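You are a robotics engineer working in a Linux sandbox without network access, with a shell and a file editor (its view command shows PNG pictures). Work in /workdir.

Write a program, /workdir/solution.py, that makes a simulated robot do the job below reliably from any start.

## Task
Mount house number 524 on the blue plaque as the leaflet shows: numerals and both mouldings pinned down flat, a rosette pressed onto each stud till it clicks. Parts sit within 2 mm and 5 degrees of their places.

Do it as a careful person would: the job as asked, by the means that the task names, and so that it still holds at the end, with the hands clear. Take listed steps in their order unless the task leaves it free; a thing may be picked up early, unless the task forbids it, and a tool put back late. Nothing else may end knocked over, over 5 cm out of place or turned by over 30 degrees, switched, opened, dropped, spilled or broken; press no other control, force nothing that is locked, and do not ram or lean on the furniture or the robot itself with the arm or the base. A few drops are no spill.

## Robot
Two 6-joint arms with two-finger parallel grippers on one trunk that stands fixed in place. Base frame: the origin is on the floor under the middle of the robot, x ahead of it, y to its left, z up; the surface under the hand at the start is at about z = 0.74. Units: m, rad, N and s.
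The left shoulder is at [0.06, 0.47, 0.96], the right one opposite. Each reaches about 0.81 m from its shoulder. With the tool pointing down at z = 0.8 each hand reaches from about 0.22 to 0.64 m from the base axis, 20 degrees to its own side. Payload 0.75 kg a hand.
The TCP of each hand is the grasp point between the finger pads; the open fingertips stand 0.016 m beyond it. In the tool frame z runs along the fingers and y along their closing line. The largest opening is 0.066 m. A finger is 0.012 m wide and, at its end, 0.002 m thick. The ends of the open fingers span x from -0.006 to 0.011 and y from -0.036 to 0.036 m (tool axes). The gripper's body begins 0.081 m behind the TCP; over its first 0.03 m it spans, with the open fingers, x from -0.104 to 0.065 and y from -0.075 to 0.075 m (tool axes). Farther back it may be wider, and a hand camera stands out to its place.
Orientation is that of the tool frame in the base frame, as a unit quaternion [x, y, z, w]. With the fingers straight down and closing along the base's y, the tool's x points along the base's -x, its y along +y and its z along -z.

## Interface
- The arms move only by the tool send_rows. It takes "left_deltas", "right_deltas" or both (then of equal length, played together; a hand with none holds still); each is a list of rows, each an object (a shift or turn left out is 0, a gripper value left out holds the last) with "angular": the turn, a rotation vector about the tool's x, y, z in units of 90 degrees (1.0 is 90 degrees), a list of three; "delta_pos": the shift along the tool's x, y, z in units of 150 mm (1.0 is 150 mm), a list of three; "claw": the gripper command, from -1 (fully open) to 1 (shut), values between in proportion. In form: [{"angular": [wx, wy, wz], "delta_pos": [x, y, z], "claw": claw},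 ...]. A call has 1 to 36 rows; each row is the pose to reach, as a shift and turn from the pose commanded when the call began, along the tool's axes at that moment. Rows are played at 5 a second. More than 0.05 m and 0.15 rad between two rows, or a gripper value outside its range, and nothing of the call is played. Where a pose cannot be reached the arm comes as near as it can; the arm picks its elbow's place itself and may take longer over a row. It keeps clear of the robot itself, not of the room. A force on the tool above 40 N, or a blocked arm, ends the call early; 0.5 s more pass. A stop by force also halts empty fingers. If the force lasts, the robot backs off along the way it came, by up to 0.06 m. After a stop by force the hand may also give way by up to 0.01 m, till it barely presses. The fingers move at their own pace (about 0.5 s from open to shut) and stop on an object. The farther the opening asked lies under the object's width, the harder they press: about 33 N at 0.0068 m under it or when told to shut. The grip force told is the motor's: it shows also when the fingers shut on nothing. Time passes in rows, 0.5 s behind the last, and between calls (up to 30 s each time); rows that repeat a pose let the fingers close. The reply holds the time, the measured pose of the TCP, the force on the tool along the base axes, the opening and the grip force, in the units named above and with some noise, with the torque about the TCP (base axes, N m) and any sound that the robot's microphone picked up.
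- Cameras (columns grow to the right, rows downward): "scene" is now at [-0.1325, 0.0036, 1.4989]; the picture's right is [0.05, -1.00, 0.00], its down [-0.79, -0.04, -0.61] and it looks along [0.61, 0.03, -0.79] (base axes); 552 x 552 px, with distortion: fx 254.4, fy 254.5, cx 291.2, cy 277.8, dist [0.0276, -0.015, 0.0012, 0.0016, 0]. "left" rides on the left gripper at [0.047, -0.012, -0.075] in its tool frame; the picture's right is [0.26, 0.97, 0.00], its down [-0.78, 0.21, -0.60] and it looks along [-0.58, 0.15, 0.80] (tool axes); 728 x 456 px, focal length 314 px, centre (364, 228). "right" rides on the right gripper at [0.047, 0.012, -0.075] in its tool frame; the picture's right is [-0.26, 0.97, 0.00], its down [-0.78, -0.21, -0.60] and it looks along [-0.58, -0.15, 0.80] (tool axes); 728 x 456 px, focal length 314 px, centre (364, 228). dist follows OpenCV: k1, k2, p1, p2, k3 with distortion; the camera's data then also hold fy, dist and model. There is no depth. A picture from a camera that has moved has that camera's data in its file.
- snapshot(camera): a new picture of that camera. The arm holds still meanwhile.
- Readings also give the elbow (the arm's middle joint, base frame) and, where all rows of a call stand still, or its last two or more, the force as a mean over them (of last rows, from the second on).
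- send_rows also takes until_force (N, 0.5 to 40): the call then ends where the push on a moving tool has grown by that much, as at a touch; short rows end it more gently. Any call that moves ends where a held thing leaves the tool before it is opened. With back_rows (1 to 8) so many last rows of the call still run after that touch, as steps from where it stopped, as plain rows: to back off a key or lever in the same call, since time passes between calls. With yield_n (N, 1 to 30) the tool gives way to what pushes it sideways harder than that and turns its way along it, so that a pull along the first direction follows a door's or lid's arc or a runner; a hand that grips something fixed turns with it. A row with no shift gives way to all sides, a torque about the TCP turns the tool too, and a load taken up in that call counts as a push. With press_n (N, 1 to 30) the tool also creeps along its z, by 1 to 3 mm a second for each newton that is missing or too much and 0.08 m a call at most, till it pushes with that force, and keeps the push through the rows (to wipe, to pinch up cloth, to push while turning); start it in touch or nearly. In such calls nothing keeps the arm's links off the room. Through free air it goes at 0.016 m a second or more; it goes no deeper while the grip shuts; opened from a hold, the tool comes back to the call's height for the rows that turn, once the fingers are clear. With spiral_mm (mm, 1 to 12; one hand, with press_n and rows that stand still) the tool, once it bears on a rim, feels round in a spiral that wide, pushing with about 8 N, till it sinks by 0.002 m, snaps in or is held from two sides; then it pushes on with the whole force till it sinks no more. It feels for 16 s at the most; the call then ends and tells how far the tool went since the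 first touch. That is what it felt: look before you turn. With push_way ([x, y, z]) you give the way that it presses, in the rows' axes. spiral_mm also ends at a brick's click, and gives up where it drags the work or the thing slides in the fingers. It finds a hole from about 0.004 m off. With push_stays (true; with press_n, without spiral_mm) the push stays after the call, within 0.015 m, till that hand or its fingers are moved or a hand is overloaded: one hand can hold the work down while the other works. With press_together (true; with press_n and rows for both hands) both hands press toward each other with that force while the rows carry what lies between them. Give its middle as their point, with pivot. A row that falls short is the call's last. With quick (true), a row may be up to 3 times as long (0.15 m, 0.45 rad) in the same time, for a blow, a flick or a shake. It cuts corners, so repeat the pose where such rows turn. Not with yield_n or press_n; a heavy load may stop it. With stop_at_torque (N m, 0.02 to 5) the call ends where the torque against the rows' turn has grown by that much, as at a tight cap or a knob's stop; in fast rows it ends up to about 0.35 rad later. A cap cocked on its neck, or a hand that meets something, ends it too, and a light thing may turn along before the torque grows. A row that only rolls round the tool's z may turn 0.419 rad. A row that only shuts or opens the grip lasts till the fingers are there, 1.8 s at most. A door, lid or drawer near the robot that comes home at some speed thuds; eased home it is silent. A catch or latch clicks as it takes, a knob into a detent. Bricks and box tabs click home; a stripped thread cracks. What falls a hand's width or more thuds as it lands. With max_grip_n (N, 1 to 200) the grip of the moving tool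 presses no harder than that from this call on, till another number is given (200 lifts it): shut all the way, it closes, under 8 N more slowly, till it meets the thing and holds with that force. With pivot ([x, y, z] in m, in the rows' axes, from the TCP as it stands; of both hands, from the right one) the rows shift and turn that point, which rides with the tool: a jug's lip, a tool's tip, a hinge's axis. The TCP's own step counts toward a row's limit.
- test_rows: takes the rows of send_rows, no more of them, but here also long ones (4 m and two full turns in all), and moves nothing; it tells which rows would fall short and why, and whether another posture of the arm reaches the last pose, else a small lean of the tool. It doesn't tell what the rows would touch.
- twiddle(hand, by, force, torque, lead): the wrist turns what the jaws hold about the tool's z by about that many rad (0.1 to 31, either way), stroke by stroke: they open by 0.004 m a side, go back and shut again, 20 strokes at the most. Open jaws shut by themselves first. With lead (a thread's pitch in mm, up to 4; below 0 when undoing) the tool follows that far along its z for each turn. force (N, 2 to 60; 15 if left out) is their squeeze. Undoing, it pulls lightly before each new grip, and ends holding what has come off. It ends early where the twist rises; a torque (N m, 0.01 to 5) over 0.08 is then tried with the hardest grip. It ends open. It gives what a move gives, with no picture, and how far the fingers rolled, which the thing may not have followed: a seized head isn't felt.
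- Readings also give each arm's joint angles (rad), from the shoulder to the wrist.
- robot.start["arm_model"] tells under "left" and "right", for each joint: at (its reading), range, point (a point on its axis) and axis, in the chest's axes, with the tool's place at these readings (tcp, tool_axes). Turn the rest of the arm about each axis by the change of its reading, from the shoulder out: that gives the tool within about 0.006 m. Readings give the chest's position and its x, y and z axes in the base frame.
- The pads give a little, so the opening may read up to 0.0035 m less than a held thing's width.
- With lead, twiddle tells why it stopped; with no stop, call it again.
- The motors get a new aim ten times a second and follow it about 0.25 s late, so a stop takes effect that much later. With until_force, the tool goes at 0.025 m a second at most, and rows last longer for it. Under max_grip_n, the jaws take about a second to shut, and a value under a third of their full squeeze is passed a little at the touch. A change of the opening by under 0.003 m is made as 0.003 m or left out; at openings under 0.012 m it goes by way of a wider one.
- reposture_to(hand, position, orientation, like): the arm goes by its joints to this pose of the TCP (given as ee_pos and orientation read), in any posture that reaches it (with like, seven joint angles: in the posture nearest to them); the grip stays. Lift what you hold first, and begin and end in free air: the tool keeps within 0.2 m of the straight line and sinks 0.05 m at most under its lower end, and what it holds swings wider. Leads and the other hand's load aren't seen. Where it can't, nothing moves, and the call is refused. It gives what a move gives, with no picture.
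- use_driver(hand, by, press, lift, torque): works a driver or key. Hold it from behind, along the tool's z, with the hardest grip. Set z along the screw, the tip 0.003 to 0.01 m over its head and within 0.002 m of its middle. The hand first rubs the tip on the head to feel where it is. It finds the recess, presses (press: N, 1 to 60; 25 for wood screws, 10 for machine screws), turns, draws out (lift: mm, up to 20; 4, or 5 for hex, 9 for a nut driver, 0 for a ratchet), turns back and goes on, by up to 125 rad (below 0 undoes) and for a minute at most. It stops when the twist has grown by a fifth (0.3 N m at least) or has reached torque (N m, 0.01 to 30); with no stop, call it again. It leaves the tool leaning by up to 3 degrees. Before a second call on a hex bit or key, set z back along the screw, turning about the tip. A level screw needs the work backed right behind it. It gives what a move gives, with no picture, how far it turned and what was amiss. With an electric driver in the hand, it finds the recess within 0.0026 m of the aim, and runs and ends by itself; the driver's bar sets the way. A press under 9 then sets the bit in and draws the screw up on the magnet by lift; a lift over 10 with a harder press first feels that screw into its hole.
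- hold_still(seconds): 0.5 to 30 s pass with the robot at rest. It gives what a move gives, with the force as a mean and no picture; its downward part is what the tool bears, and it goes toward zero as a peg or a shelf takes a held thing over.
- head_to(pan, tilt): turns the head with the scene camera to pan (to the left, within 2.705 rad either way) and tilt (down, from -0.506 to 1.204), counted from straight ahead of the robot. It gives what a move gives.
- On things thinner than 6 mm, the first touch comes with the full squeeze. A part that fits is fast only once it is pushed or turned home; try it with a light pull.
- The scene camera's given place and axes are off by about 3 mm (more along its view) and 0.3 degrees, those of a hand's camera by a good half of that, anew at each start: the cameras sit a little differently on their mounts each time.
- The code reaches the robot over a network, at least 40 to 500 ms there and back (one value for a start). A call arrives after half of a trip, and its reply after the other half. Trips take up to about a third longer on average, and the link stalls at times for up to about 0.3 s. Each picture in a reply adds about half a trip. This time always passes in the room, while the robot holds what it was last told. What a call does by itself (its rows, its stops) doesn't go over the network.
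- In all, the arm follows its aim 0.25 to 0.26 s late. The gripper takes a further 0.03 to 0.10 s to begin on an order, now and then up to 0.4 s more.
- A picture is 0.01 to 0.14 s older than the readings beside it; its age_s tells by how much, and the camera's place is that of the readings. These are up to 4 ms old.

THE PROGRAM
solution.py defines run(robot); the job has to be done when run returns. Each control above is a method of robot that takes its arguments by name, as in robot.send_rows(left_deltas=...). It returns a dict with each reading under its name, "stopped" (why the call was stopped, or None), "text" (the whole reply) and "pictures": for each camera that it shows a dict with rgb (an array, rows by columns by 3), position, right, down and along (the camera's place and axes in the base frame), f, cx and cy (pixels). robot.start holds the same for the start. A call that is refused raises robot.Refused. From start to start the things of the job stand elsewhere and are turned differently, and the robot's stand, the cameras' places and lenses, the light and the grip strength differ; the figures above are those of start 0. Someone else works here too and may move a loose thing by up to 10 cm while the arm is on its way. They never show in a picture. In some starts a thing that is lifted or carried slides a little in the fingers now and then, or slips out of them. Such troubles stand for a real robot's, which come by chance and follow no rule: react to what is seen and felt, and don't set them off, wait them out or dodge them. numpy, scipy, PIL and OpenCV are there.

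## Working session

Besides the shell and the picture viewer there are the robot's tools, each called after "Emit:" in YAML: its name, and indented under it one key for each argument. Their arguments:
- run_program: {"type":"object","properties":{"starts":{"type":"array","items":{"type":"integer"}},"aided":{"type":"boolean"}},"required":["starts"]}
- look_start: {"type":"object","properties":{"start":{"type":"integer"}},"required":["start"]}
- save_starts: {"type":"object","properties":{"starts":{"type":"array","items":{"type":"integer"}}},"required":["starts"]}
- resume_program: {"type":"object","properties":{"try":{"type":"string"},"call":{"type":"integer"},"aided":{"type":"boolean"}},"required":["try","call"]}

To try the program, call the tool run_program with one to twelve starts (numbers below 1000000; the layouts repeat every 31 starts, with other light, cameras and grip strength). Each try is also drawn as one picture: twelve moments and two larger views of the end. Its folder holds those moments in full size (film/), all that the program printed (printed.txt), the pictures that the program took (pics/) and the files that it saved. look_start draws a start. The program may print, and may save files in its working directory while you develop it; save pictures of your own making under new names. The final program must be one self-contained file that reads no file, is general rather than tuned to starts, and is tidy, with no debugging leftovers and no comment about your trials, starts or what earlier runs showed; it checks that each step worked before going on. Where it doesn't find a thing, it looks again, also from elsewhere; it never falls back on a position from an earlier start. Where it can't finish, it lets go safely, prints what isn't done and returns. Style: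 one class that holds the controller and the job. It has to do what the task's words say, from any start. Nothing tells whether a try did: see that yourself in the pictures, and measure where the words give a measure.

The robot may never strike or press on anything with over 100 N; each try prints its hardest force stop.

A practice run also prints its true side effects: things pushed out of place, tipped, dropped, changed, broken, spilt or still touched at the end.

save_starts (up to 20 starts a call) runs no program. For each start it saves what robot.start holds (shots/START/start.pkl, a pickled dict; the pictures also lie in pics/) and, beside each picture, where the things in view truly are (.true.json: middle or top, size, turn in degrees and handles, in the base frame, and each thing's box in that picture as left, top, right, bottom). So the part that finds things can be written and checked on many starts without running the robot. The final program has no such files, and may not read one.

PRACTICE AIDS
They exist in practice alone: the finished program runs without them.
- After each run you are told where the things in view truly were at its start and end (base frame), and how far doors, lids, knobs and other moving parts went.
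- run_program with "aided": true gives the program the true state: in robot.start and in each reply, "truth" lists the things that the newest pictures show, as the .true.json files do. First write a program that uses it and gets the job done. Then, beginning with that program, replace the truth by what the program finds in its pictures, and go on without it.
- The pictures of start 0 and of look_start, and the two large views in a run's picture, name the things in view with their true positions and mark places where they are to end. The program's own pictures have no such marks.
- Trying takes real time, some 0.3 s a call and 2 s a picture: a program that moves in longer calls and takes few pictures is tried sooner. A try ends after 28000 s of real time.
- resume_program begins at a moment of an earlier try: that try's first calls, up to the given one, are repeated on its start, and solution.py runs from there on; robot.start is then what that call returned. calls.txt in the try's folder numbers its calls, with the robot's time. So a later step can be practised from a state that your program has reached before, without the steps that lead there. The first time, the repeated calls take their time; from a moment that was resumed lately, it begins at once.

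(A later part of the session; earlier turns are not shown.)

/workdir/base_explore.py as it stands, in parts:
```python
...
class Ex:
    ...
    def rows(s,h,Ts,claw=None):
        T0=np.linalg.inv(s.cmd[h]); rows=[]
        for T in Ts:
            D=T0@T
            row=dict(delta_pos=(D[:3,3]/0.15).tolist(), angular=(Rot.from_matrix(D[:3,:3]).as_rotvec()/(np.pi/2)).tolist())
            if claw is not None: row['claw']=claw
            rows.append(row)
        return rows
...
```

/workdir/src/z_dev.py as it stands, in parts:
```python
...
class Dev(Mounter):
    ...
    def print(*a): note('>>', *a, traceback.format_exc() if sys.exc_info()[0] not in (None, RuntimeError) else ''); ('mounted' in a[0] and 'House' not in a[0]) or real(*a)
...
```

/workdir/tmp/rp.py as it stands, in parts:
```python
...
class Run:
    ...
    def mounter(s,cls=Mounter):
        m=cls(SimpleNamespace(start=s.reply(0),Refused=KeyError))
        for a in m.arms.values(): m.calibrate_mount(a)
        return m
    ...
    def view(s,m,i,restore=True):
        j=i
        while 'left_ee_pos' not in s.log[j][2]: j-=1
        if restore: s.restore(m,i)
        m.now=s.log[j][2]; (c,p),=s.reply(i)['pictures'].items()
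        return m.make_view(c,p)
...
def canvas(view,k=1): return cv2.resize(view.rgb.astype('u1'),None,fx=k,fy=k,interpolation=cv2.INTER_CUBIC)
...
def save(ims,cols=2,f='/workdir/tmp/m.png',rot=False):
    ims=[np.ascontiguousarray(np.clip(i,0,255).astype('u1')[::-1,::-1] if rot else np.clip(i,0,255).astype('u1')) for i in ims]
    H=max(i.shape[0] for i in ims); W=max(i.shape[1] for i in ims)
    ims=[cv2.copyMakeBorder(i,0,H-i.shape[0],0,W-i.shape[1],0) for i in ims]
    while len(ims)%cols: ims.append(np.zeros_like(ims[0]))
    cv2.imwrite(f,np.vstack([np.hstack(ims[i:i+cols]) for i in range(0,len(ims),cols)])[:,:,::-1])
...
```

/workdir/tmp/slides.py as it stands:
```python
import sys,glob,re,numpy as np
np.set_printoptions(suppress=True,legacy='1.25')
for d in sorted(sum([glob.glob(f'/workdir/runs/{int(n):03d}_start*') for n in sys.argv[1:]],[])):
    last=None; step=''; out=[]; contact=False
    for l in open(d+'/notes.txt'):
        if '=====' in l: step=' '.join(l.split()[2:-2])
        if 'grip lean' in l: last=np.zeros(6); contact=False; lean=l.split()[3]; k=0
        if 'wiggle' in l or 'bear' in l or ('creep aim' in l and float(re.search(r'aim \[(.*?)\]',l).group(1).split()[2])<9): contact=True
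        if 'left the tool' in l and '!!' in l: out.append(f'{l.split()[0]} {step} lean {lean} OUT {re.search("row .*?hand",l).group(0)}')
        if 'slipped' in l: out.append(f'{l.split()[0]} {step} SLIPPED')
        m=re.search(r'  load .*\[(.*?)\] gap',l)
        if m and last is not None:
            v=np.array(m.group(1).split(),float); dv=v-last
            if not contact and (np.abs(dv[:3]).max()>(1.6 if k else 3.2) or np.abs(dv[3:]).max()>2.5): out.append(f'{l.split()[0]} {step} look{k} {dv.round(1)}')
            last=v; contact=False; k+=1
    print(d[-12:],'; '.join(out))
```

```bash
cd /workdir/tmp; cat > t1.py <<'E'
from rp import *
import glob,re
r=Run(28,13)
for i in range(229,235):
    n,kw,rep,st=r.log[i]
    print(i,n,rep['right_contact_force'],rep['right_ft_torque'],rep['right_ee_pos'],rep['right_finger_gap'],rep['right_grasp_force'])
# force after shutting on a stud, all drags in 027/028
for d in sorted(glob.glob('/workdir/runs/02[678]_start*')):
    log=pickle.load(open(d+'/log.pkl','rb'))
    for i,(n,kw,rep,st) in enumerate(log):
        if n=='send_rows':
            k=list(kw)[0]; h=k.split('_')[0]; rows=kw[k]
            if len(rows)==4 and rows[0].get('claw')==1.0 and rep[h+'_finger_gap']<0.0105 and rep[h+'_finger_gap']>0.006:
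                p=log[i-1][2]
                print(d[-12:],i,h[0],'before',p[h+'_contact_force'],'after',rep[h+'_contact_force'],'dz',round(1e3*(rep[h+'_ee_pos'][2]-p[h+'_ee_pos'][2]),1),'drag',log[i+1][2][h+'_contact_force'])
E
python3 t1.py
```

```text
229 send_rows [-1.9, -1.9, 3.6] [-0.19, 0.24, -0.03] [0.3454, -0.2283, 0.7882] 0.0281 0.1
230 send_rows [-2.8, -2.9, 16.0] [-0.03, 0.4, -0.06] [0.3444, -0.2282, 0.775] 0.0278 0.1
231 send_rows [-1.4, -2.5, 0.0] [0.17, -0.21, 0.01] [0.344, -0.2271, 0.7752] 0.0143 0.0
232 send_rows [-0.7, 0.6, -6.6] [0.22, -0.21, 0.0] [0.3443, -0.2269, 0.7758] 0.0143 0.0
233 send_rows [0.0, 0.1, -5.6] [0.08, -0.11, -0.01] [0.3451, -0.2262, 0.7766] 0.0262 0.1
234 send_rows [0.6, 0.7, -6.3] [0.16, -0.26, 0.01] [0.3489, -0.2234, 0.833] 0.0262 0.0
/026_start11 75 l before [-7.3, 13.6, 4.6] after [-4.5, 10.0, 5.9] dz 0.1 drag [6.6, -10.5, -6.2]
/026_start11 125 l before [0.3, 1.0, 13.4] after [0.5, 1.5, 11.9] dz 0.0 drag [-8.0, 15.3, 4.6]
/026_start11 139 r before [2.1, 5.1, 8.4] after [-1.1, -1.4, 6.8] dz 0.1 drag [6.8, 9.6, -4.7]
/026_start11 230 r before [2.0, 2.0, 7.7] after [-2.2, -2.2, 6.1] dz 0.1 drag [-6.4, -1.0, 9.3]
/026_start11 243 l before [-3.8, 4.5, 2.8] after [-5.1, 4.0, 4.5] dz -0.2 drag [-4.4, 4.9, 0.2]
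/026_start11 257 r before [-1.1, 0.3, 12.7] after [1.6, 1.0, 13.7] dz -0.2 drag [5.9, 9.4, -6.0]
/026_start11 270 l before [-2.5, 2.2, 5.2] after [-9.1, 8.7, 6.2] dz 0.5 drag [9.2, -7.9, -6.8]
s/026_start3 56 r before [-8.3, -7.8, 5.2] after [-1.5, -1.0, 6.5] dz 0.0 drag [9.1, 9.4, -6.3]
s/026_start3 124 l before [0.9, 1.2, 11.9] after [1.0, 1.1, 12.1] dz -0.3 drag [-3.6, 14.6, 7.2]
s/026_start3 259 l before [-3.3, 4.2, 6.9] after [-3.6, 4.2, 10.0] dz 0.1 drag [6.5, -11.8, -4.8]
s/026_start3 298 l before [1.2, -0.9, 10.7] after [-0.5, 1.0, 10.8] dz 0.0 drag [-2.1, 12.7, 7.6]
s/026_start3 316 l before [-0.1, 0.8, 10.9] after [-1.9, 3.7, 10.4] dz 0.1 drag [-12.0, 5.8, 5.1]
s/026_start4 22 l before [0.5, -0.9, 3.5] after [-4.1, 3.8, 4.0] dz 0.1 drag [8.3, -7.6, -4.7]
s/026_start4 128 l before [-0.8, 3.0, 11.5] after [-2.1, 1.9, 11.8] dz -0.1 drag [-10.1, 15.0, 6.7]
s/026_start4 382 r before [-1.7, -1.9, 9.4] after [3.4, 3.1, 9.5] dz -0.2 drag [8.6, 11.1, -4.9]
s/026_start4 420 r before [-1.7, -1.0, 6.1] after [-3.0, -3.6, 7.8] dz 0.0 drag [13.0, 11.3, -4.1]
s/026_start5 21 l before [-3.6, 5.1, 8.9] after [-2.2, 3.6, 10.4] dz 0.1 drag [7.8, -9.2, -6.9]
s/026_start5 126 l before [-2.9, 3.3, 12.7] after [0.0, 1.7, 13.6] dz 0.0 drag [-9.3, 15.3, 8.5]
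s/026_start5 177 r before [-2.5, -3.8, 9.2] after [0.1, -0.1, 9.9] dz 0.0 drag [8.9, 10.8, -6.3]
s/026_start5 214 r before [-2.6, -2.2, 4.7] after [-2.7, -1.7, 6.1] dz -0.1 drag [12.0, 10.4, -5.0]
s/026_start7 112 r before [0.5, 0.0, 9.4] after [0.6, 1.4, 9.1] dz 0.0 drag [7.5, 9.2, -6.8]
/027_start12 30 r before [4.4, 2.6, 6.1] after [-4.7, -3.6, 6.9] dz 0.3 drag [11.4, 4.8, -0.8]
/027_start12 201 r before [-6.4, -12.3, 8.0] after [-3.5, -7.6, 7.0] dz -0.1 drag [3.1, 9.1, -4.4]
/027_start12 214 l before [0.9, -1.7, 10.7] after [-4.7, 6.4, 7.4] dz 0.0 drag [1.5, 8.2, 7.4]
/027_start26 114 r before [2.1, 3.1, 7.3] after [-7.2, -11.0, 5.5] dz 0.5 drag [7.4, 11.1, -4.8]
/027_start27 21 l before [-1.1, 2.5, 10.3] after [-0.8, 1.8, 9.8] dz 0.3 drag [8.0, -10.1, -4.9]
/027_start27 86 l before [-3.9, 6.5, 8.9] after [0.0, -1.5, 12.3] dz 0.1 drag [5.2, -10.1, -3.7]
/027_start27 137 l before [-5.4, 7.2, 17.6] after [-4.9, 6.9, 16.2] dz -0.1 drag [-10.0, 13.7, 10.5]
/027_start27 151 r before [-1.3, -2.8, 7.8] after [5.2, 7.3, 9.6] dz 0.0 drag [7.7, 10.7, -3.8]
/027_start27 250 l before [-0.4, 0.8, 2.9] after [-2.1, 2.2, 6.1] dz -0.1 drag [8.8, -8.1, -3.9]
s/027_start3 58 r before [5.7, 5.1, 7.9] after [5.2, 4.0, 6.4] dz 0.2 drag [9.7, 9.3, -2.6]
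s/027_start3 127 l before [-6.7, 6.0, 7.2] after [-6.7, 6.8, 9.8] dz 0.0 drag [-4.5, 13.9, 8.0]
/027_start30 21 l before [-3.5, 6.4, 6.4] after [3.7, -7.5, 8.9] dz -0.1 drag [6.2, -9.8, -4.0]
/027_start30 88 l before [-2.7, 5.8, 8.2] after [-3.2, 6.9, 9.3] dz 0.0 drag [4.8, -9.3, -4.3]
/027_start30 136 l before [0.8, -1.4, 3.4] after [0.8, -2.0, 6.2] dz -0.3 drag [-10.3, 16.5, 3.3]
/027_start30 149 r before [-10.3, -12.0, 2.4] after [0.6, -0.1, 3.8] dz 0.0 drag [7.8, 10.1, -6.3]
/027_start30 273 l before [-0.2, 0.9, 11.9] after [-4.4, 5.7, 11.4] dz 0.3 drag [-3.9, 15.9, 8.4]
s/027_start4 22 l before [1.7, -1.7, 9.9] after [4.8, -5.4, 8.9] dz -0.2 drag [7.0, -9.2, -6.1]
s/027_start4 127 l before [-4.3, 7.6, 11.4] after [-3.7, 4.8, 11.3] dz -0.1 drag [-10.3, 15.8, 5.9]
s/027_start4 141 r before [2.1, 2.6, 9.0] after [4.0, 5.3, 11.3] dz 0.1 drag [8.9, 9.7, -3.4]
s/027_start8 21 l before [2.3, -2.5, 9.8] after [0.1, 1.2, 7.6] dz -0.3 drag [8.3, -8.2, -5.1]
s/027_start8 33 l before [-3.8, 5.8, 10.2] after [-1.6, 3.8, 12.7] dz 0.1 drag [7.1, -8.9, -3.8]
s/027_start8 139 l before [1.1, 0.9, 13.3] after [-3.2, 4.5, 14.3] dz 0.1 drag [-10.2, 15.7, 9.1]
s/027_start8 153 r before [0.1, 0.0, 7.9] after [3.3, 5.1, 9.7] dz 0.1 drag [7.6, 9.5, -5.0]
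s/027_start9 112 l before [-10.5, 6.3, 6.8] after [-9.5, 4.5, 7.1] dz 0.0 drag [11.1, -2.8, -2.7]
s/027_start9 124 l before [-0.2, 0.6, 10.2] after [-2.1, 1.5, 10.5] dz 0.0 drag [-1.0, 12.6, 6.5]
s/027_start9 202 r before [-1.6, -2.0, 12.4] after [-4.0, -5.3, 11.5] dz 0.1 drag [-11.4, 1.3, 8.6]
/028_start13 21 l before [-7.5, 13.6, 7.1] after [-7.7, 15.4, 5.4] dz 0.0 drag [6.1, -10.8, -4.0]
/028_start13 126 l before [0.4, 0.7, 10.8] after [-2.5, 3.8, 11.7] dz 0.3 drag [-11.8, 17.6, 5.8]
/028_start13 140 r before [-0.4, -1.0, 8.0] after [-1.7, -1.7, 9.5] dz -0.1 drag [7.8, 7.3, -5.8]
/028_start13 218 r before [1.8, 0.9, 3.6] after [-0.5, -0.3, 4.8] dz -0.1 drag [-18.8, -2.8, 5.9]
/028_start13 243 r before [-2.7, -1.8, 11.3] after [-4.3, -3.6, 13.7] dz 0.1 drag [-0.6, -11.1, 6.2]
/028_start13 256 r before [2.0, 0.9, 6.8] after [-11.4, -8.1, 4.7] dz 0.0 drag [15.8, 11.1, -2.8]
/028_start14 36 r before [-4.0, -2.9, 7.4] after [1.7, 0.4, 9.5] dz 0.2 drag [5.8, -0.3, -5.6]
/028_start14 146 l before [-2.2, 1.2, 16.8] after [0.3, -0.1, 16.8] dz 0.0 drag [-6.8, 13.8, 8.3]
/028_start14 235 l before [1.9, -2.8, 9.2] after [-2.8, 7.0, 8.3] dz -0.1 drag [-4.8, 18.1, 6.2]
/028_start15 124 l before [-1.2, 1.8, 10.8] after [0.4, 0.0, 11.9] dz 0.0 drag [-3.1, 16.1, 1.3]
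/028_start15 138 r before [-1.5, -2.9, 9.6] after [-3.4, -5.7, 10.3] dz 0.2 drag [4.7, 7.8, -4.0]
/028_start16 21 l before [-3.4, 4.3, 11.2] after [-4.6, 4.9, 11.1] dz -0.3 drag [5.6, -4.4, -7.7]
/028_start16 125 l before [-2.4, 3.7, 8.8] after [0.4, 0.1, 10.8] dz -0.2 drag [-9.8, 13.0, 6.0]
/028_start16 139 r before [-8.2, -12.4, 3.8] after [-9.1, -15.3, 4.7] dz -0.2 drag [6.7, 10.6, -4.5]
/028_start30 21 l before [0.3, -0.1, 8.2] after [0.7, -0.5, 7.1] dz 0.1 drag [7.2, -10.5, -3.0]
/028_start30 102 l before [-0.4, 1.8, 4.7] after [-2.0, 5.2, 4.3] dz -0.1 drag [4.9, -9.5, -4.9]
/028_start30 152 l before [1.5, -1.8, 3.7] after [-7.2, 7.7, 4.0] dz -0.3 drag [-11.0, 15.5, 4.2]
/028_start30 165 r before [2.0, 3.3, 6.6] after [1.5, 2.7, 7.4] dz 0.4 drag [5.6, 10.8, -3.4]
s/028_start4 22 l before [0.0, -0.3, 7.5] after [2.5, -3.0, 8.9] dz -0.1 drag [6.9, -9.1, -3.8]
s/028_start4 128 l before [0.4, 0.2, 14.8] after [-0.6, 2.3, 11.8] dz -0.3 drag [-12.1, 18.0, 12.7]
s/028_start4 142 r before [1.4, 1.5, 9.7] after [-3.1, -4.7, 9.4] dz -0.3 drag [8.2, 11.2, -5.5]
```

Emit:
run_program:
  starts: [2,6,17,18,19,20,21,22]

```text
start 2: the program ran to its end; ended at 436 s after 212 calls; force stops 0; side effects: none; picture: runs/029_start2/film.png
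truly, at the start (base frame, m): blue house plaque middle [0.441, 0.062, 0.752], turned 144.0 degrees; numeral five middle [0.571, 0.343, 0.755], turned -93.0 degrees; numeral two middle [0.463, 0.385, 0.755], turned -93.0 degrees; numeral four middle [0.58, 0.499, 0.755], turned -93.0 degrees; gold moulding middle [0.567, -0.208, 0.755], turned -5.0 degrees; gold moulding middle [0.561, -0.263, 0.755], turned -5.0 degrees; gold rosette middle [0.468, -0.329, 0.75], turned 85.0 degrees; gold rosette middle [0.525, -0.335, 0.75], turned 85.0 degrees; gold rosette middle [0.583, -0.34, 0.75], turned 85.0 degrees; gold rosette middle [0.641, -0.346, 0.75], turned 85.0 degrees; trim tray middle [0.56, -0.278, 0.747], turned -95.0 degrees; orange t-shirt middle [0.497, -0.54, 0.775], its own corners (two of the hem, then the upper outer ends) [[0.416, -0.535, 0.742], [0.492, -0.517, 0.741], [0.513, -0.638, 0.741], [0.436, -0.467, 0.743]], the middle of its top edge [0.589, -0.593, 0.742], 17% lying open
truly, at the end (base frame, m): blue house plaque middle [0.428, 0.115, 0.752], turned 134.0 degrees; numeral five middle [0.529, 0.271, 0.75], turned 80.0 degrees; numeral two middle [0.463, 0.385, 0.755], turned -93.0 degrees; numeral four middle [0.58, 0.499, 0.755], turned -93.0 degrees; gold moulding middle [0.567, -0.208, 0.755], turned -5.0 degrees; gold moulding middle [0.561, -0.263, 0.755], turned -5.0 degrees; gold rosette middle [0.468, -0.329, 0.75], turned 85.0 degrees; gold rosette middle [0.525, -0.335, 0.75], turned 85.0 degrees; gold rosette middle [0.583, -0.34, 0.75], turned 85.0 degrees; gold rosette middle [0.641, -0.346, 0.75], turned 85.0 degrees; orange t-shirt middle [0.497, -0.54, 0.775], its own corners (two of the hem, then the upper outer ends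) [[0.416, -0.535, 0.742], [0.492, -0.517, 0.741], [0.513, -0.638, 0.741], [0.436, -0.467, 0.743]], the middle of its top edge [0.589, -0.593, 0.742], 17% lying open; numeral three middle [0.468, 0.468, 0.755], turned -93.0 degrees; numeral tray middle [0.521, 0.424, 0.747], turned -93.0 degrees; numeral seven middle [0.575, 0.421, 0.755], turned -93.0 degrees; trim tray middle [0.56, -0.278, 0.747], turned -95.0 degrees
numeral 5: stopped in row 6 (left hand): the held thing left the tool; the commanded pose is now the measured one; trying again
numeral 5: the part is no longer where it was; trying again
numeral 5: the part is no longer where it was; trying again
numeral 5: the part is no longer where it was; trying again
numeral 5: the part is no longer where it was; trying again
numeral 5: the part is no longer where it was; trying again
numeral 5: the part is no longer where it was; trying again
numeral 5: the part is no longer where it was; trying again
numeral 5: the part is no longer where it was; trying again
numeral 5: the part is no longer where it was; trying again
numeral 5: the part is no longer where it was; trying again
numeral 5: the part is no longer where it was; trying again
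Not done: numeral 5, numeral 2, numeral 4, upper moulding, lower moulding, upper left rosette, upper right rosette, lower left rosette, lower right rosette

start 6: the program ran to its end; ended at 596 s after 345 calls; force stops 0; side effects: none; picture: runs/029_start6/film.png
truly, at the start (base frame, m): blue house plaque middle [0.445, 0.036, 0.752], turned 66.0 degrees; numeral five middle [0.564, 0.309, 0.755], turned -90.0 degrees; numeral two middle [0.454, 0.345, 0.755], turned -90.0 degrees; numeral four middle [0.564, 0.465, 0.755], turned -90.0 degrees; gold moulding middle [0.599, -0.258, 0.755], turned -6.0 degrees; gold moulding middle [0.593, -0.312, 0.755], turned -6.0 degrees; gold rosette middle [0.499, -0.378, 0.75], turned 84.0 degrees; gold rosette middle [0.557, -0.384, 0.75], turned 84.0 degrees; gold rosette middle [0.614, -0.39, 0.75], turned 84.0 degrees; gold rosette middle [0.672, -0.396, 0.75], turned 84.0 degrees; trim tray middle [0.592, -0.327, 0.747], turned -96.0 degrees; numeral tray middle [0.509, 0.387, 0.747], turned -90.0 degrees; numeral three middle [0.454, 0.429, 0.755], turned -90.0 degrees; numeral seven middle [0.564, 0.387, 0.755], turned -90.0 degrees
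truly, at the end (base frame, m): blue house plaque middle [0.304, -0.077, 0.752], turned 85.0 degrees; numeral five middle [0.31, -0.147, 0.76], turned 85.0 degrees; numeral two middle [0.316, -0.077, 0.76], turned 85.0 degrees; numeral four middle [0.321, -0.008, 0.76], turned 85.0 degrees; gold moulding middle [0.264, -0.073, 0.76], turned 85.0 degrees; gold moulding middle [0.366, -0.082, 0.76], turned 85.0 degrees; gold rosette middle [0.258, -0.213, 0.765], turned -90.0 degrees; gold rosette middle [0.349, -0.221, 0.765], turned 118.0 degrees; gold rosette middle [0.281, 0.066, 0.765], turned 148.0 degrees; gold rosette middle [0.373, 0.058, 0.765], turned 151.0 degrees; orange t-shirt middle [0.497, -0.59, 0.775], its own corners (two of the hem, then the upper outer ends) [[0.416, -0.585, 0.742], [0.492, -0.567, 0.741], [0.513, -0.688, 0.741], [0.436, -0.517, 0.743]], the middle of its top edge [0.589, -0.643, 0.742], 17% lying open; numeral three middle [0.454, 0.429, 0.755], turned -90.0 degrees; numeral tray middle [0.509, 0.387, 0.747], turned -90.0 degrees; numeral seven middle [0.564, 0.387, 0.755], turned -90.0 degrees; trim tray middle [0.59, -0.329, 0.747], turned -96.0 degrees
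House number 524 is mounted.

start 17: the program ran to its end; ended at 582 s after 345 calls; force stops 0; side effects: none; picture: runs/029_start17/film.png
truly, at the start (base frame, m): blue house plaque middle [0.496, -0.097, 0.752], turned 163.0 degrees; numeral five middle [0.531, 0.165, 0.755], turned -113.0 degrees; numeral two middle [0.444, 0.242, 0.755], turned -113.0 degrees; numeral four middle [0.593, 0.308, 0.755], turned -113.0 degrees; gold moulding middle [0.522, -0.33, 0.755], turned 10.0 degrees; gold moulding middle [0.531, -0.385, 0.755], turned 10.0 degrees; gold rosette middle [0.458, -0.473, 0.75], turned 100.0 degrees; gold rosette middle [0.516, -0.463, 0.75], turned 100.0 degrees; gold rosette middle [0.573, -0.454, 0.75], turned 100.0 degrees; gold rosette middle [0.63, -0.444, 0.75], turned 100.0 degrees; trim tray middle [0.534, -0.399, 0.747], turned -80.0 degrees; numeral tray middle [0.511, 0.258, 0.747], turned -113.0 degrees; numeral seven middle [0.562, 0.237, 0.755], turned -113.0 degrees; numeral three middle [0.477, 0.319, 0.755], turned -113.0 degrees; orange t-shirt middle [0.497, -0.69, 0.775], its own corners (two of the hem, then the upper outer ends) [[0.416, -0.685, 0.742], [0.492, -0.667, 0.741], [0.513, -0.788, 0.741], [0.436, -0.617, 0.743]], the middle of its top edge [0.589, -0.743, 0.742], 17% lying open
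truly, at the end (base frame, m): blue house plaque middle [0.347, -0.097, 0.752], turned 118.0 degrees; numeral five middle [0.391, -0.154, 0.76], turned 118.0 degrees; numeral two middle [0.358, -0.092, 0.76], turned 118.0 degrees; numeral four middle [0.325, -0.029, 0.76], turned 118.0 degrees; gold moulding middle [0.313, -0.115, 0.76], turned 118.0 degrees; gold moulding middle [0.403, -0.067, 0.76], turned 118.0 degrees; gold rosette middle [0.383, -0.237, 0.765], turned 136.0 degrees; gold rosette middle [0.464, -0.194, 0.765], turned 146.0 degrees; gold rosette middle [0.333, 0.054, 0.765], turned -163.0 degrees; gold rosette middle [0.252, 0.011, 0.765], turned 172.0 degrees; orange t-shirt middle [0.497, -0.69, 0.775], its own corners (two of the hem, then the upper outer ends) [[0.416, -0.685, 0.742], [0.492, -0.667, 0.741], [0.513, -0.788, 0.741], [0.436, -0.617, 0.743]], the middle of its top edge [0.589, -0.743, 0.742], 17% lying open; trim tray middle [0.534, -0.399, 0.747], turned -80.0 degrees; numeral three middle [0.477, 0.319, 0.755], turned -113.0 degrees; numeral tray middle [0.511, 0.258, 0.747], turned -113.0 degrees; numeral seven middle [0.562, 0.237, 0.755], turned -113.0 degrees
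lower right rosette: the part is no longer where it was; trying again
House number 524 is mounted.

start 18: the program ran to its end; ended at 669 s after 381 calls; force stops 0; side effects: none; picture: runs/029_start18/film.png
truly, at the start (base frame, m): blue house plaque middle [0.453, -0.015, 0.752], turned -156.0 degrees; numeral five middle [0.623, 0.277, 0.755], turned -81.0 degrees; numeral two middle [0.508, 0.296, 0.755], turned -81.0 degrees; numeral four middle [0.599, 0.431, 0.755], turned -81.0 degrees; gold moulding middle [0.547, -0.321, 0.755], turned 13.0 degrees; gold moulding middle [0.56, -0.375, 0.755], turned 13.0 degrees; gold rosette middle [0.492, -0.468, 0.75], turned 103.0 degrees; gold rosette middle [0.549, -0.454, 0.75], turned 103.0 degrees; gold rosette middle [0.605, -0.441, 0.75], turned 103.0 degrees; gold rosette middle [0.662, -0.428, 0.75], turned 103.0 degrees; trim tray middle [0.563, -0.389, 0.747], turned -77.0 degrees
truly, at the end (base frame, m): blue house plaque middle [0.415, -0.097, 0.752], turned -176.0 degrees; numeral five middle [0.485, -0.082, 0.76], turned -176.0 degrees; numeral two middle [0.414, -0.086, 0.76], turned -176.0 degrees; numeral four middle [0.345, -0.09, 0.76], turned -176.0 degrees; gold moulding middle [0.418, -0.137, 0.76], turned 4.0 degrees; gold moulding middle [0.411, -0.035, 0.76], turned 4.0 degrees; gold rosette middle [0.278, -0.141, 0.765], turned 176.0 degrees; gold rosette middle [0.272, -0.049, 0.765], turned 176.0 degrees; gold rosette middle [0.551, -0.031, 0.765], turned 116.0 degrees; orange t-shirt middle [0.497, -0.64, 0.775], its own corners (two of the hem, then the upper outer ends) [[0.416, -0.635, 0.742], [0.492, -0.617, 0.741], [0.513, -0.738, 0.741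], [0.436, -0.567, 0.743]], the middle of its top edge [0.589, -0.693, 0.742], 17% lying open; numeral three middle [0.496, 0.379, 0.755], turned -81.0 degrees; numeral tray middle [0.556, 0.346, 0.747], turned -81.0 degrees; trim tray middle [0.563, -0.389, 0.747], turned -77.0 degrees; numeral seven middle [0.611, 0.354, 0.755], turned -81.0 degrees
House number 524 is mounted.

start 19: the program ran to its end; ended at 715 s after 368 calls; force stops 0; side effects: none; picture: runs/029_start19/film.png
truly, at the start (base frame, m): blue house plaque middle [0.481, -0.032, 0.752], turned 160.0 degrees; numeral five middle [0.598, 0.303, 0.755], turned -85.0 degrees; numeral two middle [0.485, 0.329, 0.755], turned -85.0 degrees; numeral four middle [0.584, 0.458, 0.755], turned -85.0 degrees; gold moulding middle [0.576, -0.275, 0.755], turned 5.0 degrees; gold moulding middle [0.581, -0.33, 0.755], turned 5.0 degrees; gold rosette middle [0.501, -0.412, 0.75], turned 95.0 degrees; gold rosette middle [0.559, -0.407, 0.75], turned 95.0 degrees; gold rosette middle [0.617, -0.402, 0.75], turned 95.0 degrees; gold rosette middle [0.674, -0.397, 0.75], turned 95.0 degrees; trim tray middle [0.582, -0.345, 0.747], turned -85.0 degrees; numeral three middle [0.478, 0.412, 0.755], turned -85.0 degrees; numeral tray middle [0.536, 0.375, 0.747], turned -85.0 degrees
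truly, at the end (base frame, m): blue house plaque middle [0.343, -0.06, 0.752], turned 114.0 degrees; numeral five middle [0.383, -0.119, 0.76], turned 114.0 degrees; numeral two middle [0.354, -0.056, 0.76], turned 115.0 degrees; numeral four middle [0.325, 0.008, 0.76], turned 115.0 degrees; gold moulding middle [0.308, -0.076, 0.76], turned 114.0 degrees; gold moulding middle [0.401, -0.035, 0.76], turned 115.0 degrees; gold rosette middle [0.454, -0.164, 0.765], turned 99.0 degrees; gold rosette middle [0.37, -0.202, 0.765], turned 128.0 degrees; gold rosette middle [0.254, 0.053, 0.765], turned 158.0 degrees; gold rosette middle [0.338, 0.091, 0.765], turned 151.0 degrees; orange t-shirt middle [0.497, -0.59, 0.775], its own corners (two of the hem, then the upper outer ends) [[0.417, -0.585, 0.742], [0.492, -0.567, 0.741], [0.514, -0.688, 0.741], [0.437, -0.517, 0.743]], the middle of its top edge [0.589, -0.642, 0.742], 17% lying open; numeral three middle [0.478, 0.412, 0.755], turned -85.0 degrees; numeral tray middle [0.536, 0.375, 0.747], turned -85.0 degrees; numeral seven middle [0.591, 0.381, 0.755], turned -85.0 degrees; trim tray middle [0.582, -0.343, 0.747], turned -85.0 degrees
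House number 524 is mounted.

start 20: the program ran to its end; ended at 659 s after 384 calls; force stops 0; side effects: none; picture: runs/029_start20/film.png
truly, at the start (base frame, m): blue house plaque middle [0.446, -0.101, 0.752], turned 174.0 degrees; numeral five middle [0.615, 0.22, 0.755], turned -77.0 degrees; numeral two middle [0.499, 0.231, 0.755], turned -77.0 degrees; numeral four middle [0.581, 0.372, 0.755], turned -77.0 degrees; gold moulding middle [0.579, -0.308, 0.755], turned 5.0 degrees; gold moulding middle [0.584, -0.363, 0.755], turned 5.0 degrees; gold rosette middle [0.504, -0.445, 0.75], turned 95.0 degrees; gold rosette middle [0.562, -0.44, 0.75], turned 95.0 degrees; gold rosette middle [0.619, -0.435, 0.75], turned 95.0 degrees; gold rosette middle [0.677, -0.43, 0.75], turned 95.0 degrees; trim tray middle [0.585, -0.378, 0.747], turned -85.0 degrees; orange t-shirt middle [0.497, -0.64, 0.775], its own corners (two of the hem, then the upper outer ends) [[0.416, -0.635, 0.742], [0.492, -0.617, 0.741], [0.513, -0.738, 0.741], [0.436, -0.567, 0.743]], the middle of its top edge [0.589, -0.693, 0.742], 17% lying open; numeral three middle [0.481, 0.313, 0.755], turned -77.0 degrees; numeral tray middle [0.544, 0.284, 0.747], turned -77.0 degrees
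truly, at the end (base frame, m): blue house plaque middle [0.383, -0.067, 0.752], turned 119.0 degrees; numeral five middle [0.427, -0.122, 0.76], turned 119.0 degrees; numeral two middle [0.393, -0.061, 0.76], turned 119.0 degrees; numeral four middle [0.359, 0.001, 0.76], turned 119.0 degrees; gold moulding middle [0.348, -0.085, 0.76], turned 119.0 degrees; gold moulding middle [0.438, -0.036, 0.76], turned 119.0 degrees; gold rosette middle [0.42, -0.206, 0.765], turned 132.0 degrees; gold rosette middle [0.501, -0.161, 0.765], turned 132.0 degrees; gold rosette middle [0.285, 0.04, 0.765], turned 162.0 degrees; gold rosette middle [0.366, 0.084, 0.765], turned 158.0 degrees; orange t-shirt middle [0.497, -0.64, 0.775], its own corners (two of the hem, then the upper outer ends) [[0.416, -0.635, 0.742], [0.492, -0.617, 0.741], [0.513, -0.738, 0.741], [0.436, -0.567, 0.743]], the middle of its top edge [0.589, -0.693, 0.742], 17% lying open; numeral three middle [0.481, 0.313, 0.755], turned -77.0 degrees; trim tray middle [0.584, -0.379, 0.747], turned -85.0 degrees; numeral tray middle [0.544, 0.284, 0.747], turned -77.0 degrees; numeral seven middle [0.598, 0.296, 0.755], turned -77.0 degrees
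upper moulding: stopped in row 10 (right hand): the held thing left the tool; the commanded pose is now the measured one; trying again
upper moulding: stopped in row 9 (right hand): the held thing left the tool; the commanded pose is now the measured one; trying again
lower right rosette: the part is no longer where it was; trying again
House number 524 is mounted.

start 21: the program ran to its end; ended at 844 s after 431 calls; force stops 0; side effects: none; picture: runs/029_start21/film.png
truly, at the start (base frame, m): blue house plaque middle [0.551, -0.019, 0.752], turned -93.0 degrees; numeral five middle [0.564, 0.229, 0.755], turned -90.0 degrees; numeral two middle [0.453, 0.264, 0.755], turned -90.0 degrees; numeral four middle [0.563, 0.385, 0.755], turned -90.0 degrees; gold moulding middle [0.547, -0.325, 0.755], turned 10.0 degrees; gold moulding middle [0.557, -0.379, 0.755], turned 10.0 degrees; gold rosette middle [0.484, -0.468, 0.75], turned 100.0 degrees; gold rosette middle [0.541, -0.458, 0.75], turned 100.0 degrees; gold rosette middle [0.598, -0.448, 0.75], turned 100.0 degrees; gold rosette middle [0.655, -0.438, 0.75], turned 100.0 degrees; trim tray middle [0.559, -0.394, 0.747], turned -80.0 degrees; numeral three middle [0.453, 0.348, 0.755], turned -90.0 degrees; orange t-shirt middle [0.497, -0.64, 0.775], its own corners (two of the hem, then the upper outer ends) [[0.416, -0.635, 0.742], [0.492, -0.617, 0.741], [0.513, -0.738, 0.741], [0.436, -0.567, 0.743]], the middle of its top edge [0.589, -0.693, 0.742], 17% lying open; numeral tray middle [0.508, 0.306, 0.747], turned -90.0 degrees; numeral seven middle [0.563, 0.307, 0.755], turned -90.0 degrees
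truly, at the end (base frame, m): blue house plaque middle [0.38, -0.055, 0.752], turned -69.0 degrees; numeral five middle [0.344, 0.006, 0.76], turned -69.0 degrees; numeral two middle [0.369, -0.059, 0.76], turned -69.0 degrees; numeral four middle [0.394, -0.124, 0.76], turned -69.0 degrees; gold moulding middle [0.322, -0.077, 0.76], turned 111.0 degrees; gold moulding middle [0.417, -0.041, 0.76], turned 111.0 degrees; gold rosette middle [0.276, 0.055, 0.765], turned 130.0 degrees; gold rosette middle [0.462, -0.173, 0.765], turned 169.0 degrees; gold rosette middle [0.362, 0.088, 0.765], turned 129.0 degrees; gold rosette middle [0.377, -0.206, 0.765], turned -93.0 degrees; orange t-shirt middle [0.497, -0.64, 0.775], its own corners (two of the hem, then the upper outer ends) [[0.416, -0.635, 0.742], [0.492, -0.617, 0.741], [0.513, -0.738, 0.741], [0.436, -0.567, 0.743]], the middle of its top edge [0.589, -0.693, 0.742], 17% lying open; numeral three middle [0.453, 0.348, 0.755], turned -90.0 degrees; trim tray middle [0.557, -0.388, 0.747], turned -78.0 degrees; numeral tray middle [0.508, 0.306, 0.747], turned -90.0 degrees; numeral seven middle [0.563, 0.307, 0.755], turned -90.0 degrees
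upper left rosette: the grip missed the part; trying again
upper right rosette: the grip missed the part; trying again
lower right rosette: the grip missed the part; trying again
House number 524 is mounted.

start 22: the program ran to its end; ended at 710 s after 388 calls; force stops 0; side effects: none; picture: runs/029_start22/film.png
truly, at the start (base frame, m): blue house plaque middle [0.477, 0.017, 0.752], turned -158.0 degrees; numeral five middle [0.585, 0.253, 0.755], turned -97.0 degrees; numeral two middle [0.48, 0.302, 0.755], turned -97.0 degrees; numeral four middle [0.604, 0.407, 0.755], turned -97.0 degrees; gold moulding middle [0.585, -0.305, 0.755], turned 1.0 degrees; gold moulding middle [0.586, -0.36, 0.755], turned 1.0 degrees; gold rosette middle [0.501, -0.437, 0.75], turned 91.0 degrees; gold rosette middle [0.559, -0.436, 0.75], turned 91.0 degrees; gold rosette middle [0.617, -0.434, 0.75], turned 91.0 degrees; gold rosette middle [0.675, -0.433, 0.75], turned 91.0 degrees; trim tray middle [0.586, -0.375, 0.747], turned -89.0 degrees; orange t-shirt middle [0.497, -0.64, 0.775], its own corners (two of the hem, then the upper outer ends) [[0.416, -0.635, 0.742], [0.492, -0.617, 0.741], [0.513, -0.738, 0.741], [0.436, -0.567, 0.743]], the middle of its top edge [0.589, -0.693, 0.742], 17% lying open; numeral tray middle [0.54, 0.337, 0.747], turned -97.0 degrees; numeral three middle [0.49, 0.385, 0.755], turned -97.0 degrees; numeral seven middle [0.594, 0.33, 0.755], turned -97.0 degrees
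truly, at the end (base frame, m): blue house plaque middle [0.381, -0.036, 0.752], turned -76.0 degrees; numeral five middle [0.353, 0.029, 0.76], turned -76.0 degrees; numeral two middle [0.37, -0.04, 0.76], turned -76.0 degrees; numeral four middle [0.387, -0.107, 0.76], turned -76.0 degrees; gold moulding middle [0.32, -0.051, 0.76], turned 104.0 degrees; gold moulding middle [0.419, -0.027, 0.76], turned 104.0 degrees; gold rosette middle [0.358, -0.186, 0.765], turned 143.0 degrees; gold rosette middle [0.448, -0.164, 0.765], turned 144.0 degrees; gold rosette middle [0.292, 0.086, 0.765], turned 172.0 degrees; gold rosette middle [0.381, 0.108, 0.765], turned -165.0 degrees; orange t-shirt middle [0.497, -0.64, 0.775], its own corners (two of the hem, then the upper outer ends) [[0.416, -0.635, 0.742], [0.492, -0.617, 0.741], [0.513, -0.738, 0.741], [0.436, -0.567, 0.743]], the middle of its top edge [0.589, -0.693, 0.742], 17% lying open; numeral three middle [0.49, 0.385, 0.755], turned -97.0 degrees; trim tray middle [0.586, -0.375, 0.747], turned -89.0 degrees; numeral tray middle [0.54, 0.337, 0.747], turned -97.0 degrees; numeral seven middle [0.594, 0.33, 0.755], turned -97.0 degrees
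upper moulding: stopped in row 10 (right hand): the held thing left the tool; the commanded pose is now the measured one; trying again
House number 524 is mounted.
```

```bash
cd /workdir; cut -c1-200 runs/029_start2/notes.txt | head -70; python3 tmp/slides.py 29
```

```text
   0 in step left False
   2 in step right False
   5 survey [446.2  70.5 144. ] {'left': array([515. , 422.5,  85. ]), 'right': array([ 555. , -277.5,   85. ])}
   7   plaque l rings 9 sup 0.75 n 197 d [ 5.1 -3.  -1.   2.2  1.8 -3.1] at [443.3  63.7 146.9]
   7   plaque l rings 3 sup 0.75 n 197 d [-5.   2.9 -1.  -2.1 -1.8 -3. ] at [443.3  63.6 -33. ]
   9   plaque l rings 6 sup 0.55 n 103 d [-3.  -0.7 -0.4  0.  -0.3  0. ] at [441.2  69.5 146.2]
  11   plaque l rings 10 sup 0.83 n 317 d [-1.  -0.3  1.2  0.1  0.2 -0. ] at [440.6  70.8 144.3]
  13   plaque l rings 9 sup 0.93 n 230 d [ 0.7  0.7 -0.1  0.1  0.1 -0. ] at [438.9  70.9 144.1]
  13 ===== numeral 5 t 28.7
  15   spot sup 1.00 n 218 sides [53 55 64 66] [562.9 341.8 764.5  -0.4   0.2 -93.1]
  15 drag left [0.14  0.046] [0.   0.08] expect [426.6 123.6 132.1]
  18   plaque l rings 6 sup 0.81 n 229 d [-0.1  0.1 -0.   0.1  0.1  0. ] at [438.9  71.3 143.9]
  20     creep err [-0.2  0.6  2.2] F 11.5
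  20     sink [-0.2  0.6 -0.8] [-0.2  0.6 -0.8]
  27   plaque l rings 8 sup 0.73 n 231 d [-0.  -2.8  0.1 -0.  -0.   1.4] at [428.  123.4 134. ]
  27 grip lean 0 strain 0.0 0.67
  30   refine pick sup 1.00 n 218 sides [53 55 64 66] [562.9 340.2 764.6  -0.2   0.1 -93.3] d [ 1.5  0.1  0.1  0.2  0.1 -0.2]
  33   refine pick sup 1.00 n 218 sides [53 55 64 66] [562.9 340.1 764.7  -0.1   0.1 -93.3] d [ 0.1 -0.   0.1  0.1  0.  -0.1]
  34     sink [-0.6  0.2 -1.2] [-0.6  0.2 -1.2]
  37   load sup 0.68 [25 27 35 64] [-0.4 -0.2 -1.5  0.4  0.1 -0.2] gap 0.0454
  38 !! ['stopped in row 6 (left hand): the held thing left the tool; the commanded pose is now the measured one']
  38 >> numeral 5: stopped in row 6 (left hand): the held thing left the tool; the commanded pose is now the measured one; trying again 
  38 recover
  40 in step left False
  43   spot None
  45   spot sup 0.61 n 84 sides [31 13 16 34] [499.1 269.3 753.7   0.1   0.1 100.1]
  45 grip lean 0 strain 0.01 0.67
  48   refine pick sup 0.36 n 79 sides [32  8 18 30] [498.8 269.2 750.6   0.6  -0.7  98.6] d [-0.1  0.2 -3.1 -0.2 -0.8 -1.4]
  48   spot None
  48 >> numeral 5: the part is no longer where it was; trying again 
  48 recover
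  52   spot None
  54   spot None
  56   spot None
  58   spot sup 0.61 n 132 sides [32 33 35 47] [519.4 268.8 752.3  -0.2   0.8 -99.1]
  58 grip lean 0 strain 0.0 0.67
  61   refine pick sup 0.52 n 114 sides [24 29 28 43] [519.6 268.3 750.    0.4   0.3 -99.1] d [ 0.4  0.3 -2.3  0.6  0.1 -0.1]
  61   spot None
  61 >> numeral 5: the part is no longer where it was; trying again 
  61 recover
  65   spot None
  67   spot None
  69   spot sup 0.65 n 60 sides [27 10  8 25] [ 457.1  473.3  754.6   21.     5.  -119.9]
  69 grip lean 16 strain 1.28 1.27
  72   refine pick sup 0.12 n 26 sides [ 8  2  5 13] [ 461.5  470.7  755.7   20.3    5.2 -113.1] d [-0.4  5.2  0.6 -1.3  0.2  6.7]
  72   spot None
  72 >> numeral 5: the part is no longer where it was; trying again 
  72 recover
  76   spot None
  78   spot None
  80   spot None
  82   spot None
  84   spot None
  86   spot None
  88   spot None
  90   spot None
  92   spot None
  94   spot None
  96   spot None
  98   spot None
 100   spot sup 0.65 n 141 sides [30 43 35 48] [515.3 268.9 756.4  -0.3   0.6 -98.8]
 100 grip lean 0 strain 0.0 0.67
 103   refine pick sup 0.53 n 116 sides [25 29 28 44] [519.8 268.7 750.3   0.5   0.2 -99.2] d [-0.5  4.6 -6.   0.7  0.3 -0.4]
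 103   spot None
 103 >> numeral 5: the part is no longer where it was; trying again 
 103 recover
 107   spot None
 109   spot None
 111   spot None
 113   spot sup 0.61 n 132 sides [30 36 35 46] [518.7 268.7 752.4  -0.3   0.8 -99.1]
/029_start17 
/029_start18 323 lower right rosette look2 [  0.3   0.2  -2.    0.  -14.8   0. ]
/029_start19 168 lower moulding look2 [-5.8 -0.4  0.7  0.   1.   0.3]; 175 lower moulding look4 [ 6.   0.4 -1.7 -0.1 -0.5 -0.1]; 203 upper moulding look1 [ 0.1  0.4 -2.7  0.   1.2  0.1]
s/029_start2 38 numeral 5 lean 0 OUT row 6 (left hand
/029_start20 179 upper moulding lean 0 OUT row 10 (right hand; 193 upper moulding lean 0 OUT row 9 (right hand; 213 upper moulding look2 [ 0.1  0.6 -3.1  0.   1.5  0.3]
/029_start21 404 lower right rosette look0 [ 7.2 -0.1 -0.5 -0.   0.9  0. ]; 410 lower right rosette look2 [ 0.8  0.1 -2.3  0.   1.   0. ]
/029_start22 94 numeral 4 look1 [ 0.4  0.   0.6  0.   3.8 -0.1]; 168 upper moulding lean 0 OUT row 10 (right hand; 215 upper left rosette look2 [ 0.8  0.2 -1.3  0.   4.5  0. ]
s/029_start6 99 numeral 4 look1 [-2.9 -0.3  1.6  1.2  0.2 -0.8]
```

View /workdir/runs/029_start2/film.png

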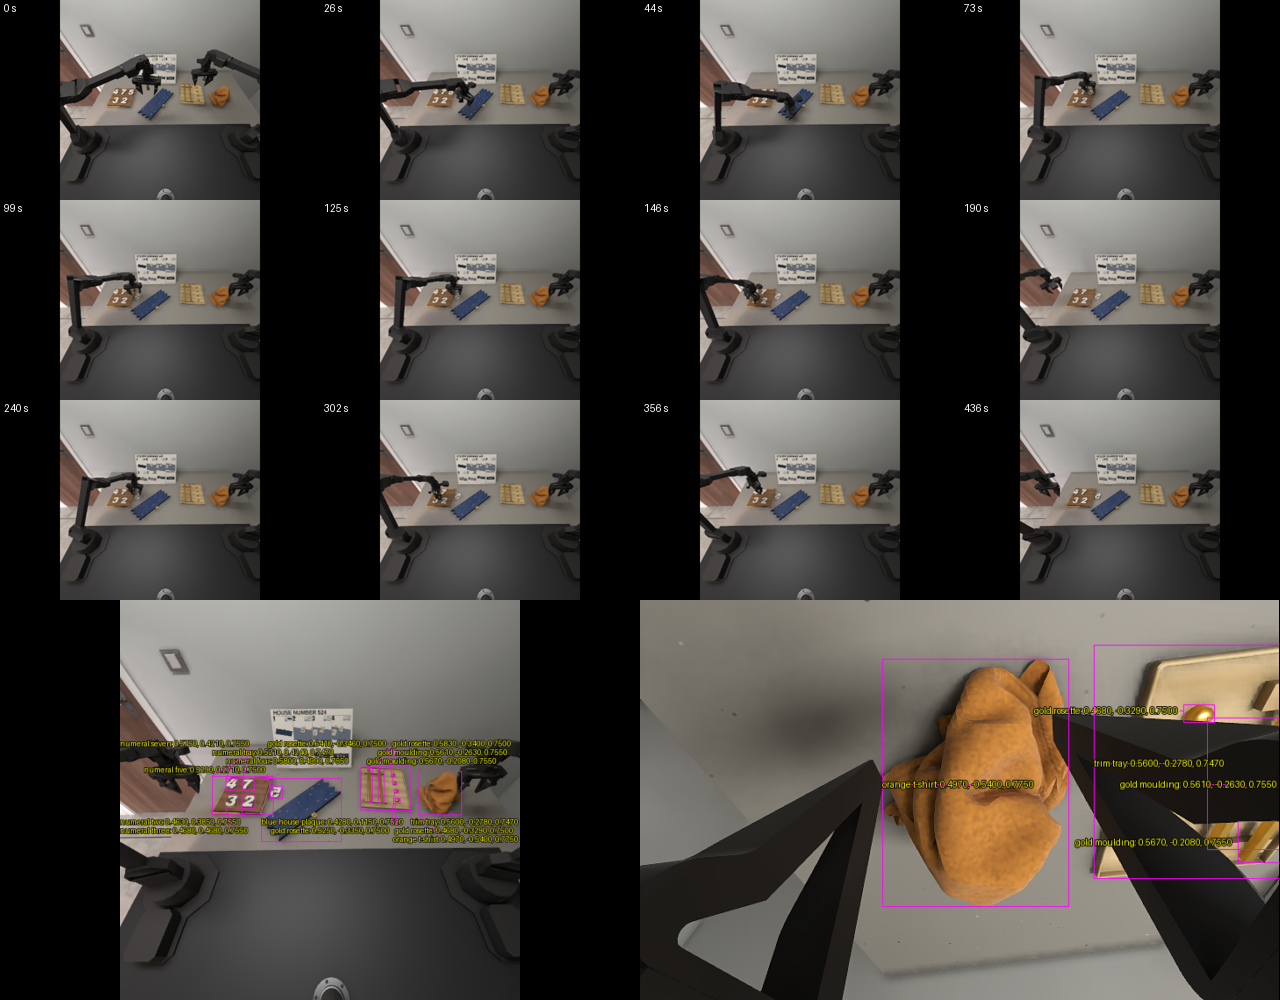

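```bash
cd /workdir/tmp; cat > t1.py <<'E'
from rp import *
r=Run(29,2); m=r.mounter()
ims=[canvas(r.view(m,i)) for i in (37,45,48,61)]
save(ims,2,rot=True)
print(r.log[38][1]['left_deltas'].__len__(), r.log[37-1][2]['left_ee_pos'], r.log[38][2]['left_ee_pos'], r.log[38][2]['t']-r.log[36][2]['t'])
print(r.log[38][2]['text'])
E
python3 t1.py
```

```text
25 [0.5618, 0.342, 0.8253] [0.5469, 0.2813, 0.826] 4.1000000000000085
t: 84.9
left_ee_pos: [0.5469, 0.2813, 0.826]
left_orientation: [0.264, 0.964, -0.011, 0.02]
left_contact_force: [10.0, -4.8, 0.6]
left_ft_torque: [0.04, 0.31, 0.0]
left_finger_gap: 0.0
left_grasp_force: 21.7
left_joint angles: [0.363, 0.709, 0.0, 1.285, 0.021, 1.108, -0.183]
left_elbow: [0.285, 0.3849, 1.149]
right_ee_pos: [0.3804, -0.5412, 0.9194]
right_orientation: [-0.001, 1.0, 0.001, -0.006]
right_contact_force: [0.0, 0.4, 0.6]
right_ft_torque: [-0.01, -0.02, -0.02]
right_finger_gap: 0.0659
right_grasp_force: 0.0
right_joint angles: [-0.218, 0.019, 0.0, 2.035, -0.002, 1.1, -0.22]
right_elbow: [0.1239, -0.4841, 1.2589]
left joints allow a turn about the tool's z of: [2.793, -3.142]
chest position: [-0.0001, -0.0, 0.9599]
chest axes: [[1.0, 0.0, 0.0], [0.0, 1.0, 0.0], [0.0, 0.0, 1.0]]
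head pan, tilt: [-0.016, 0.902]
stopped in row 6 (left hand): the held thing left the tool; the commanded pose is now the measured one
```

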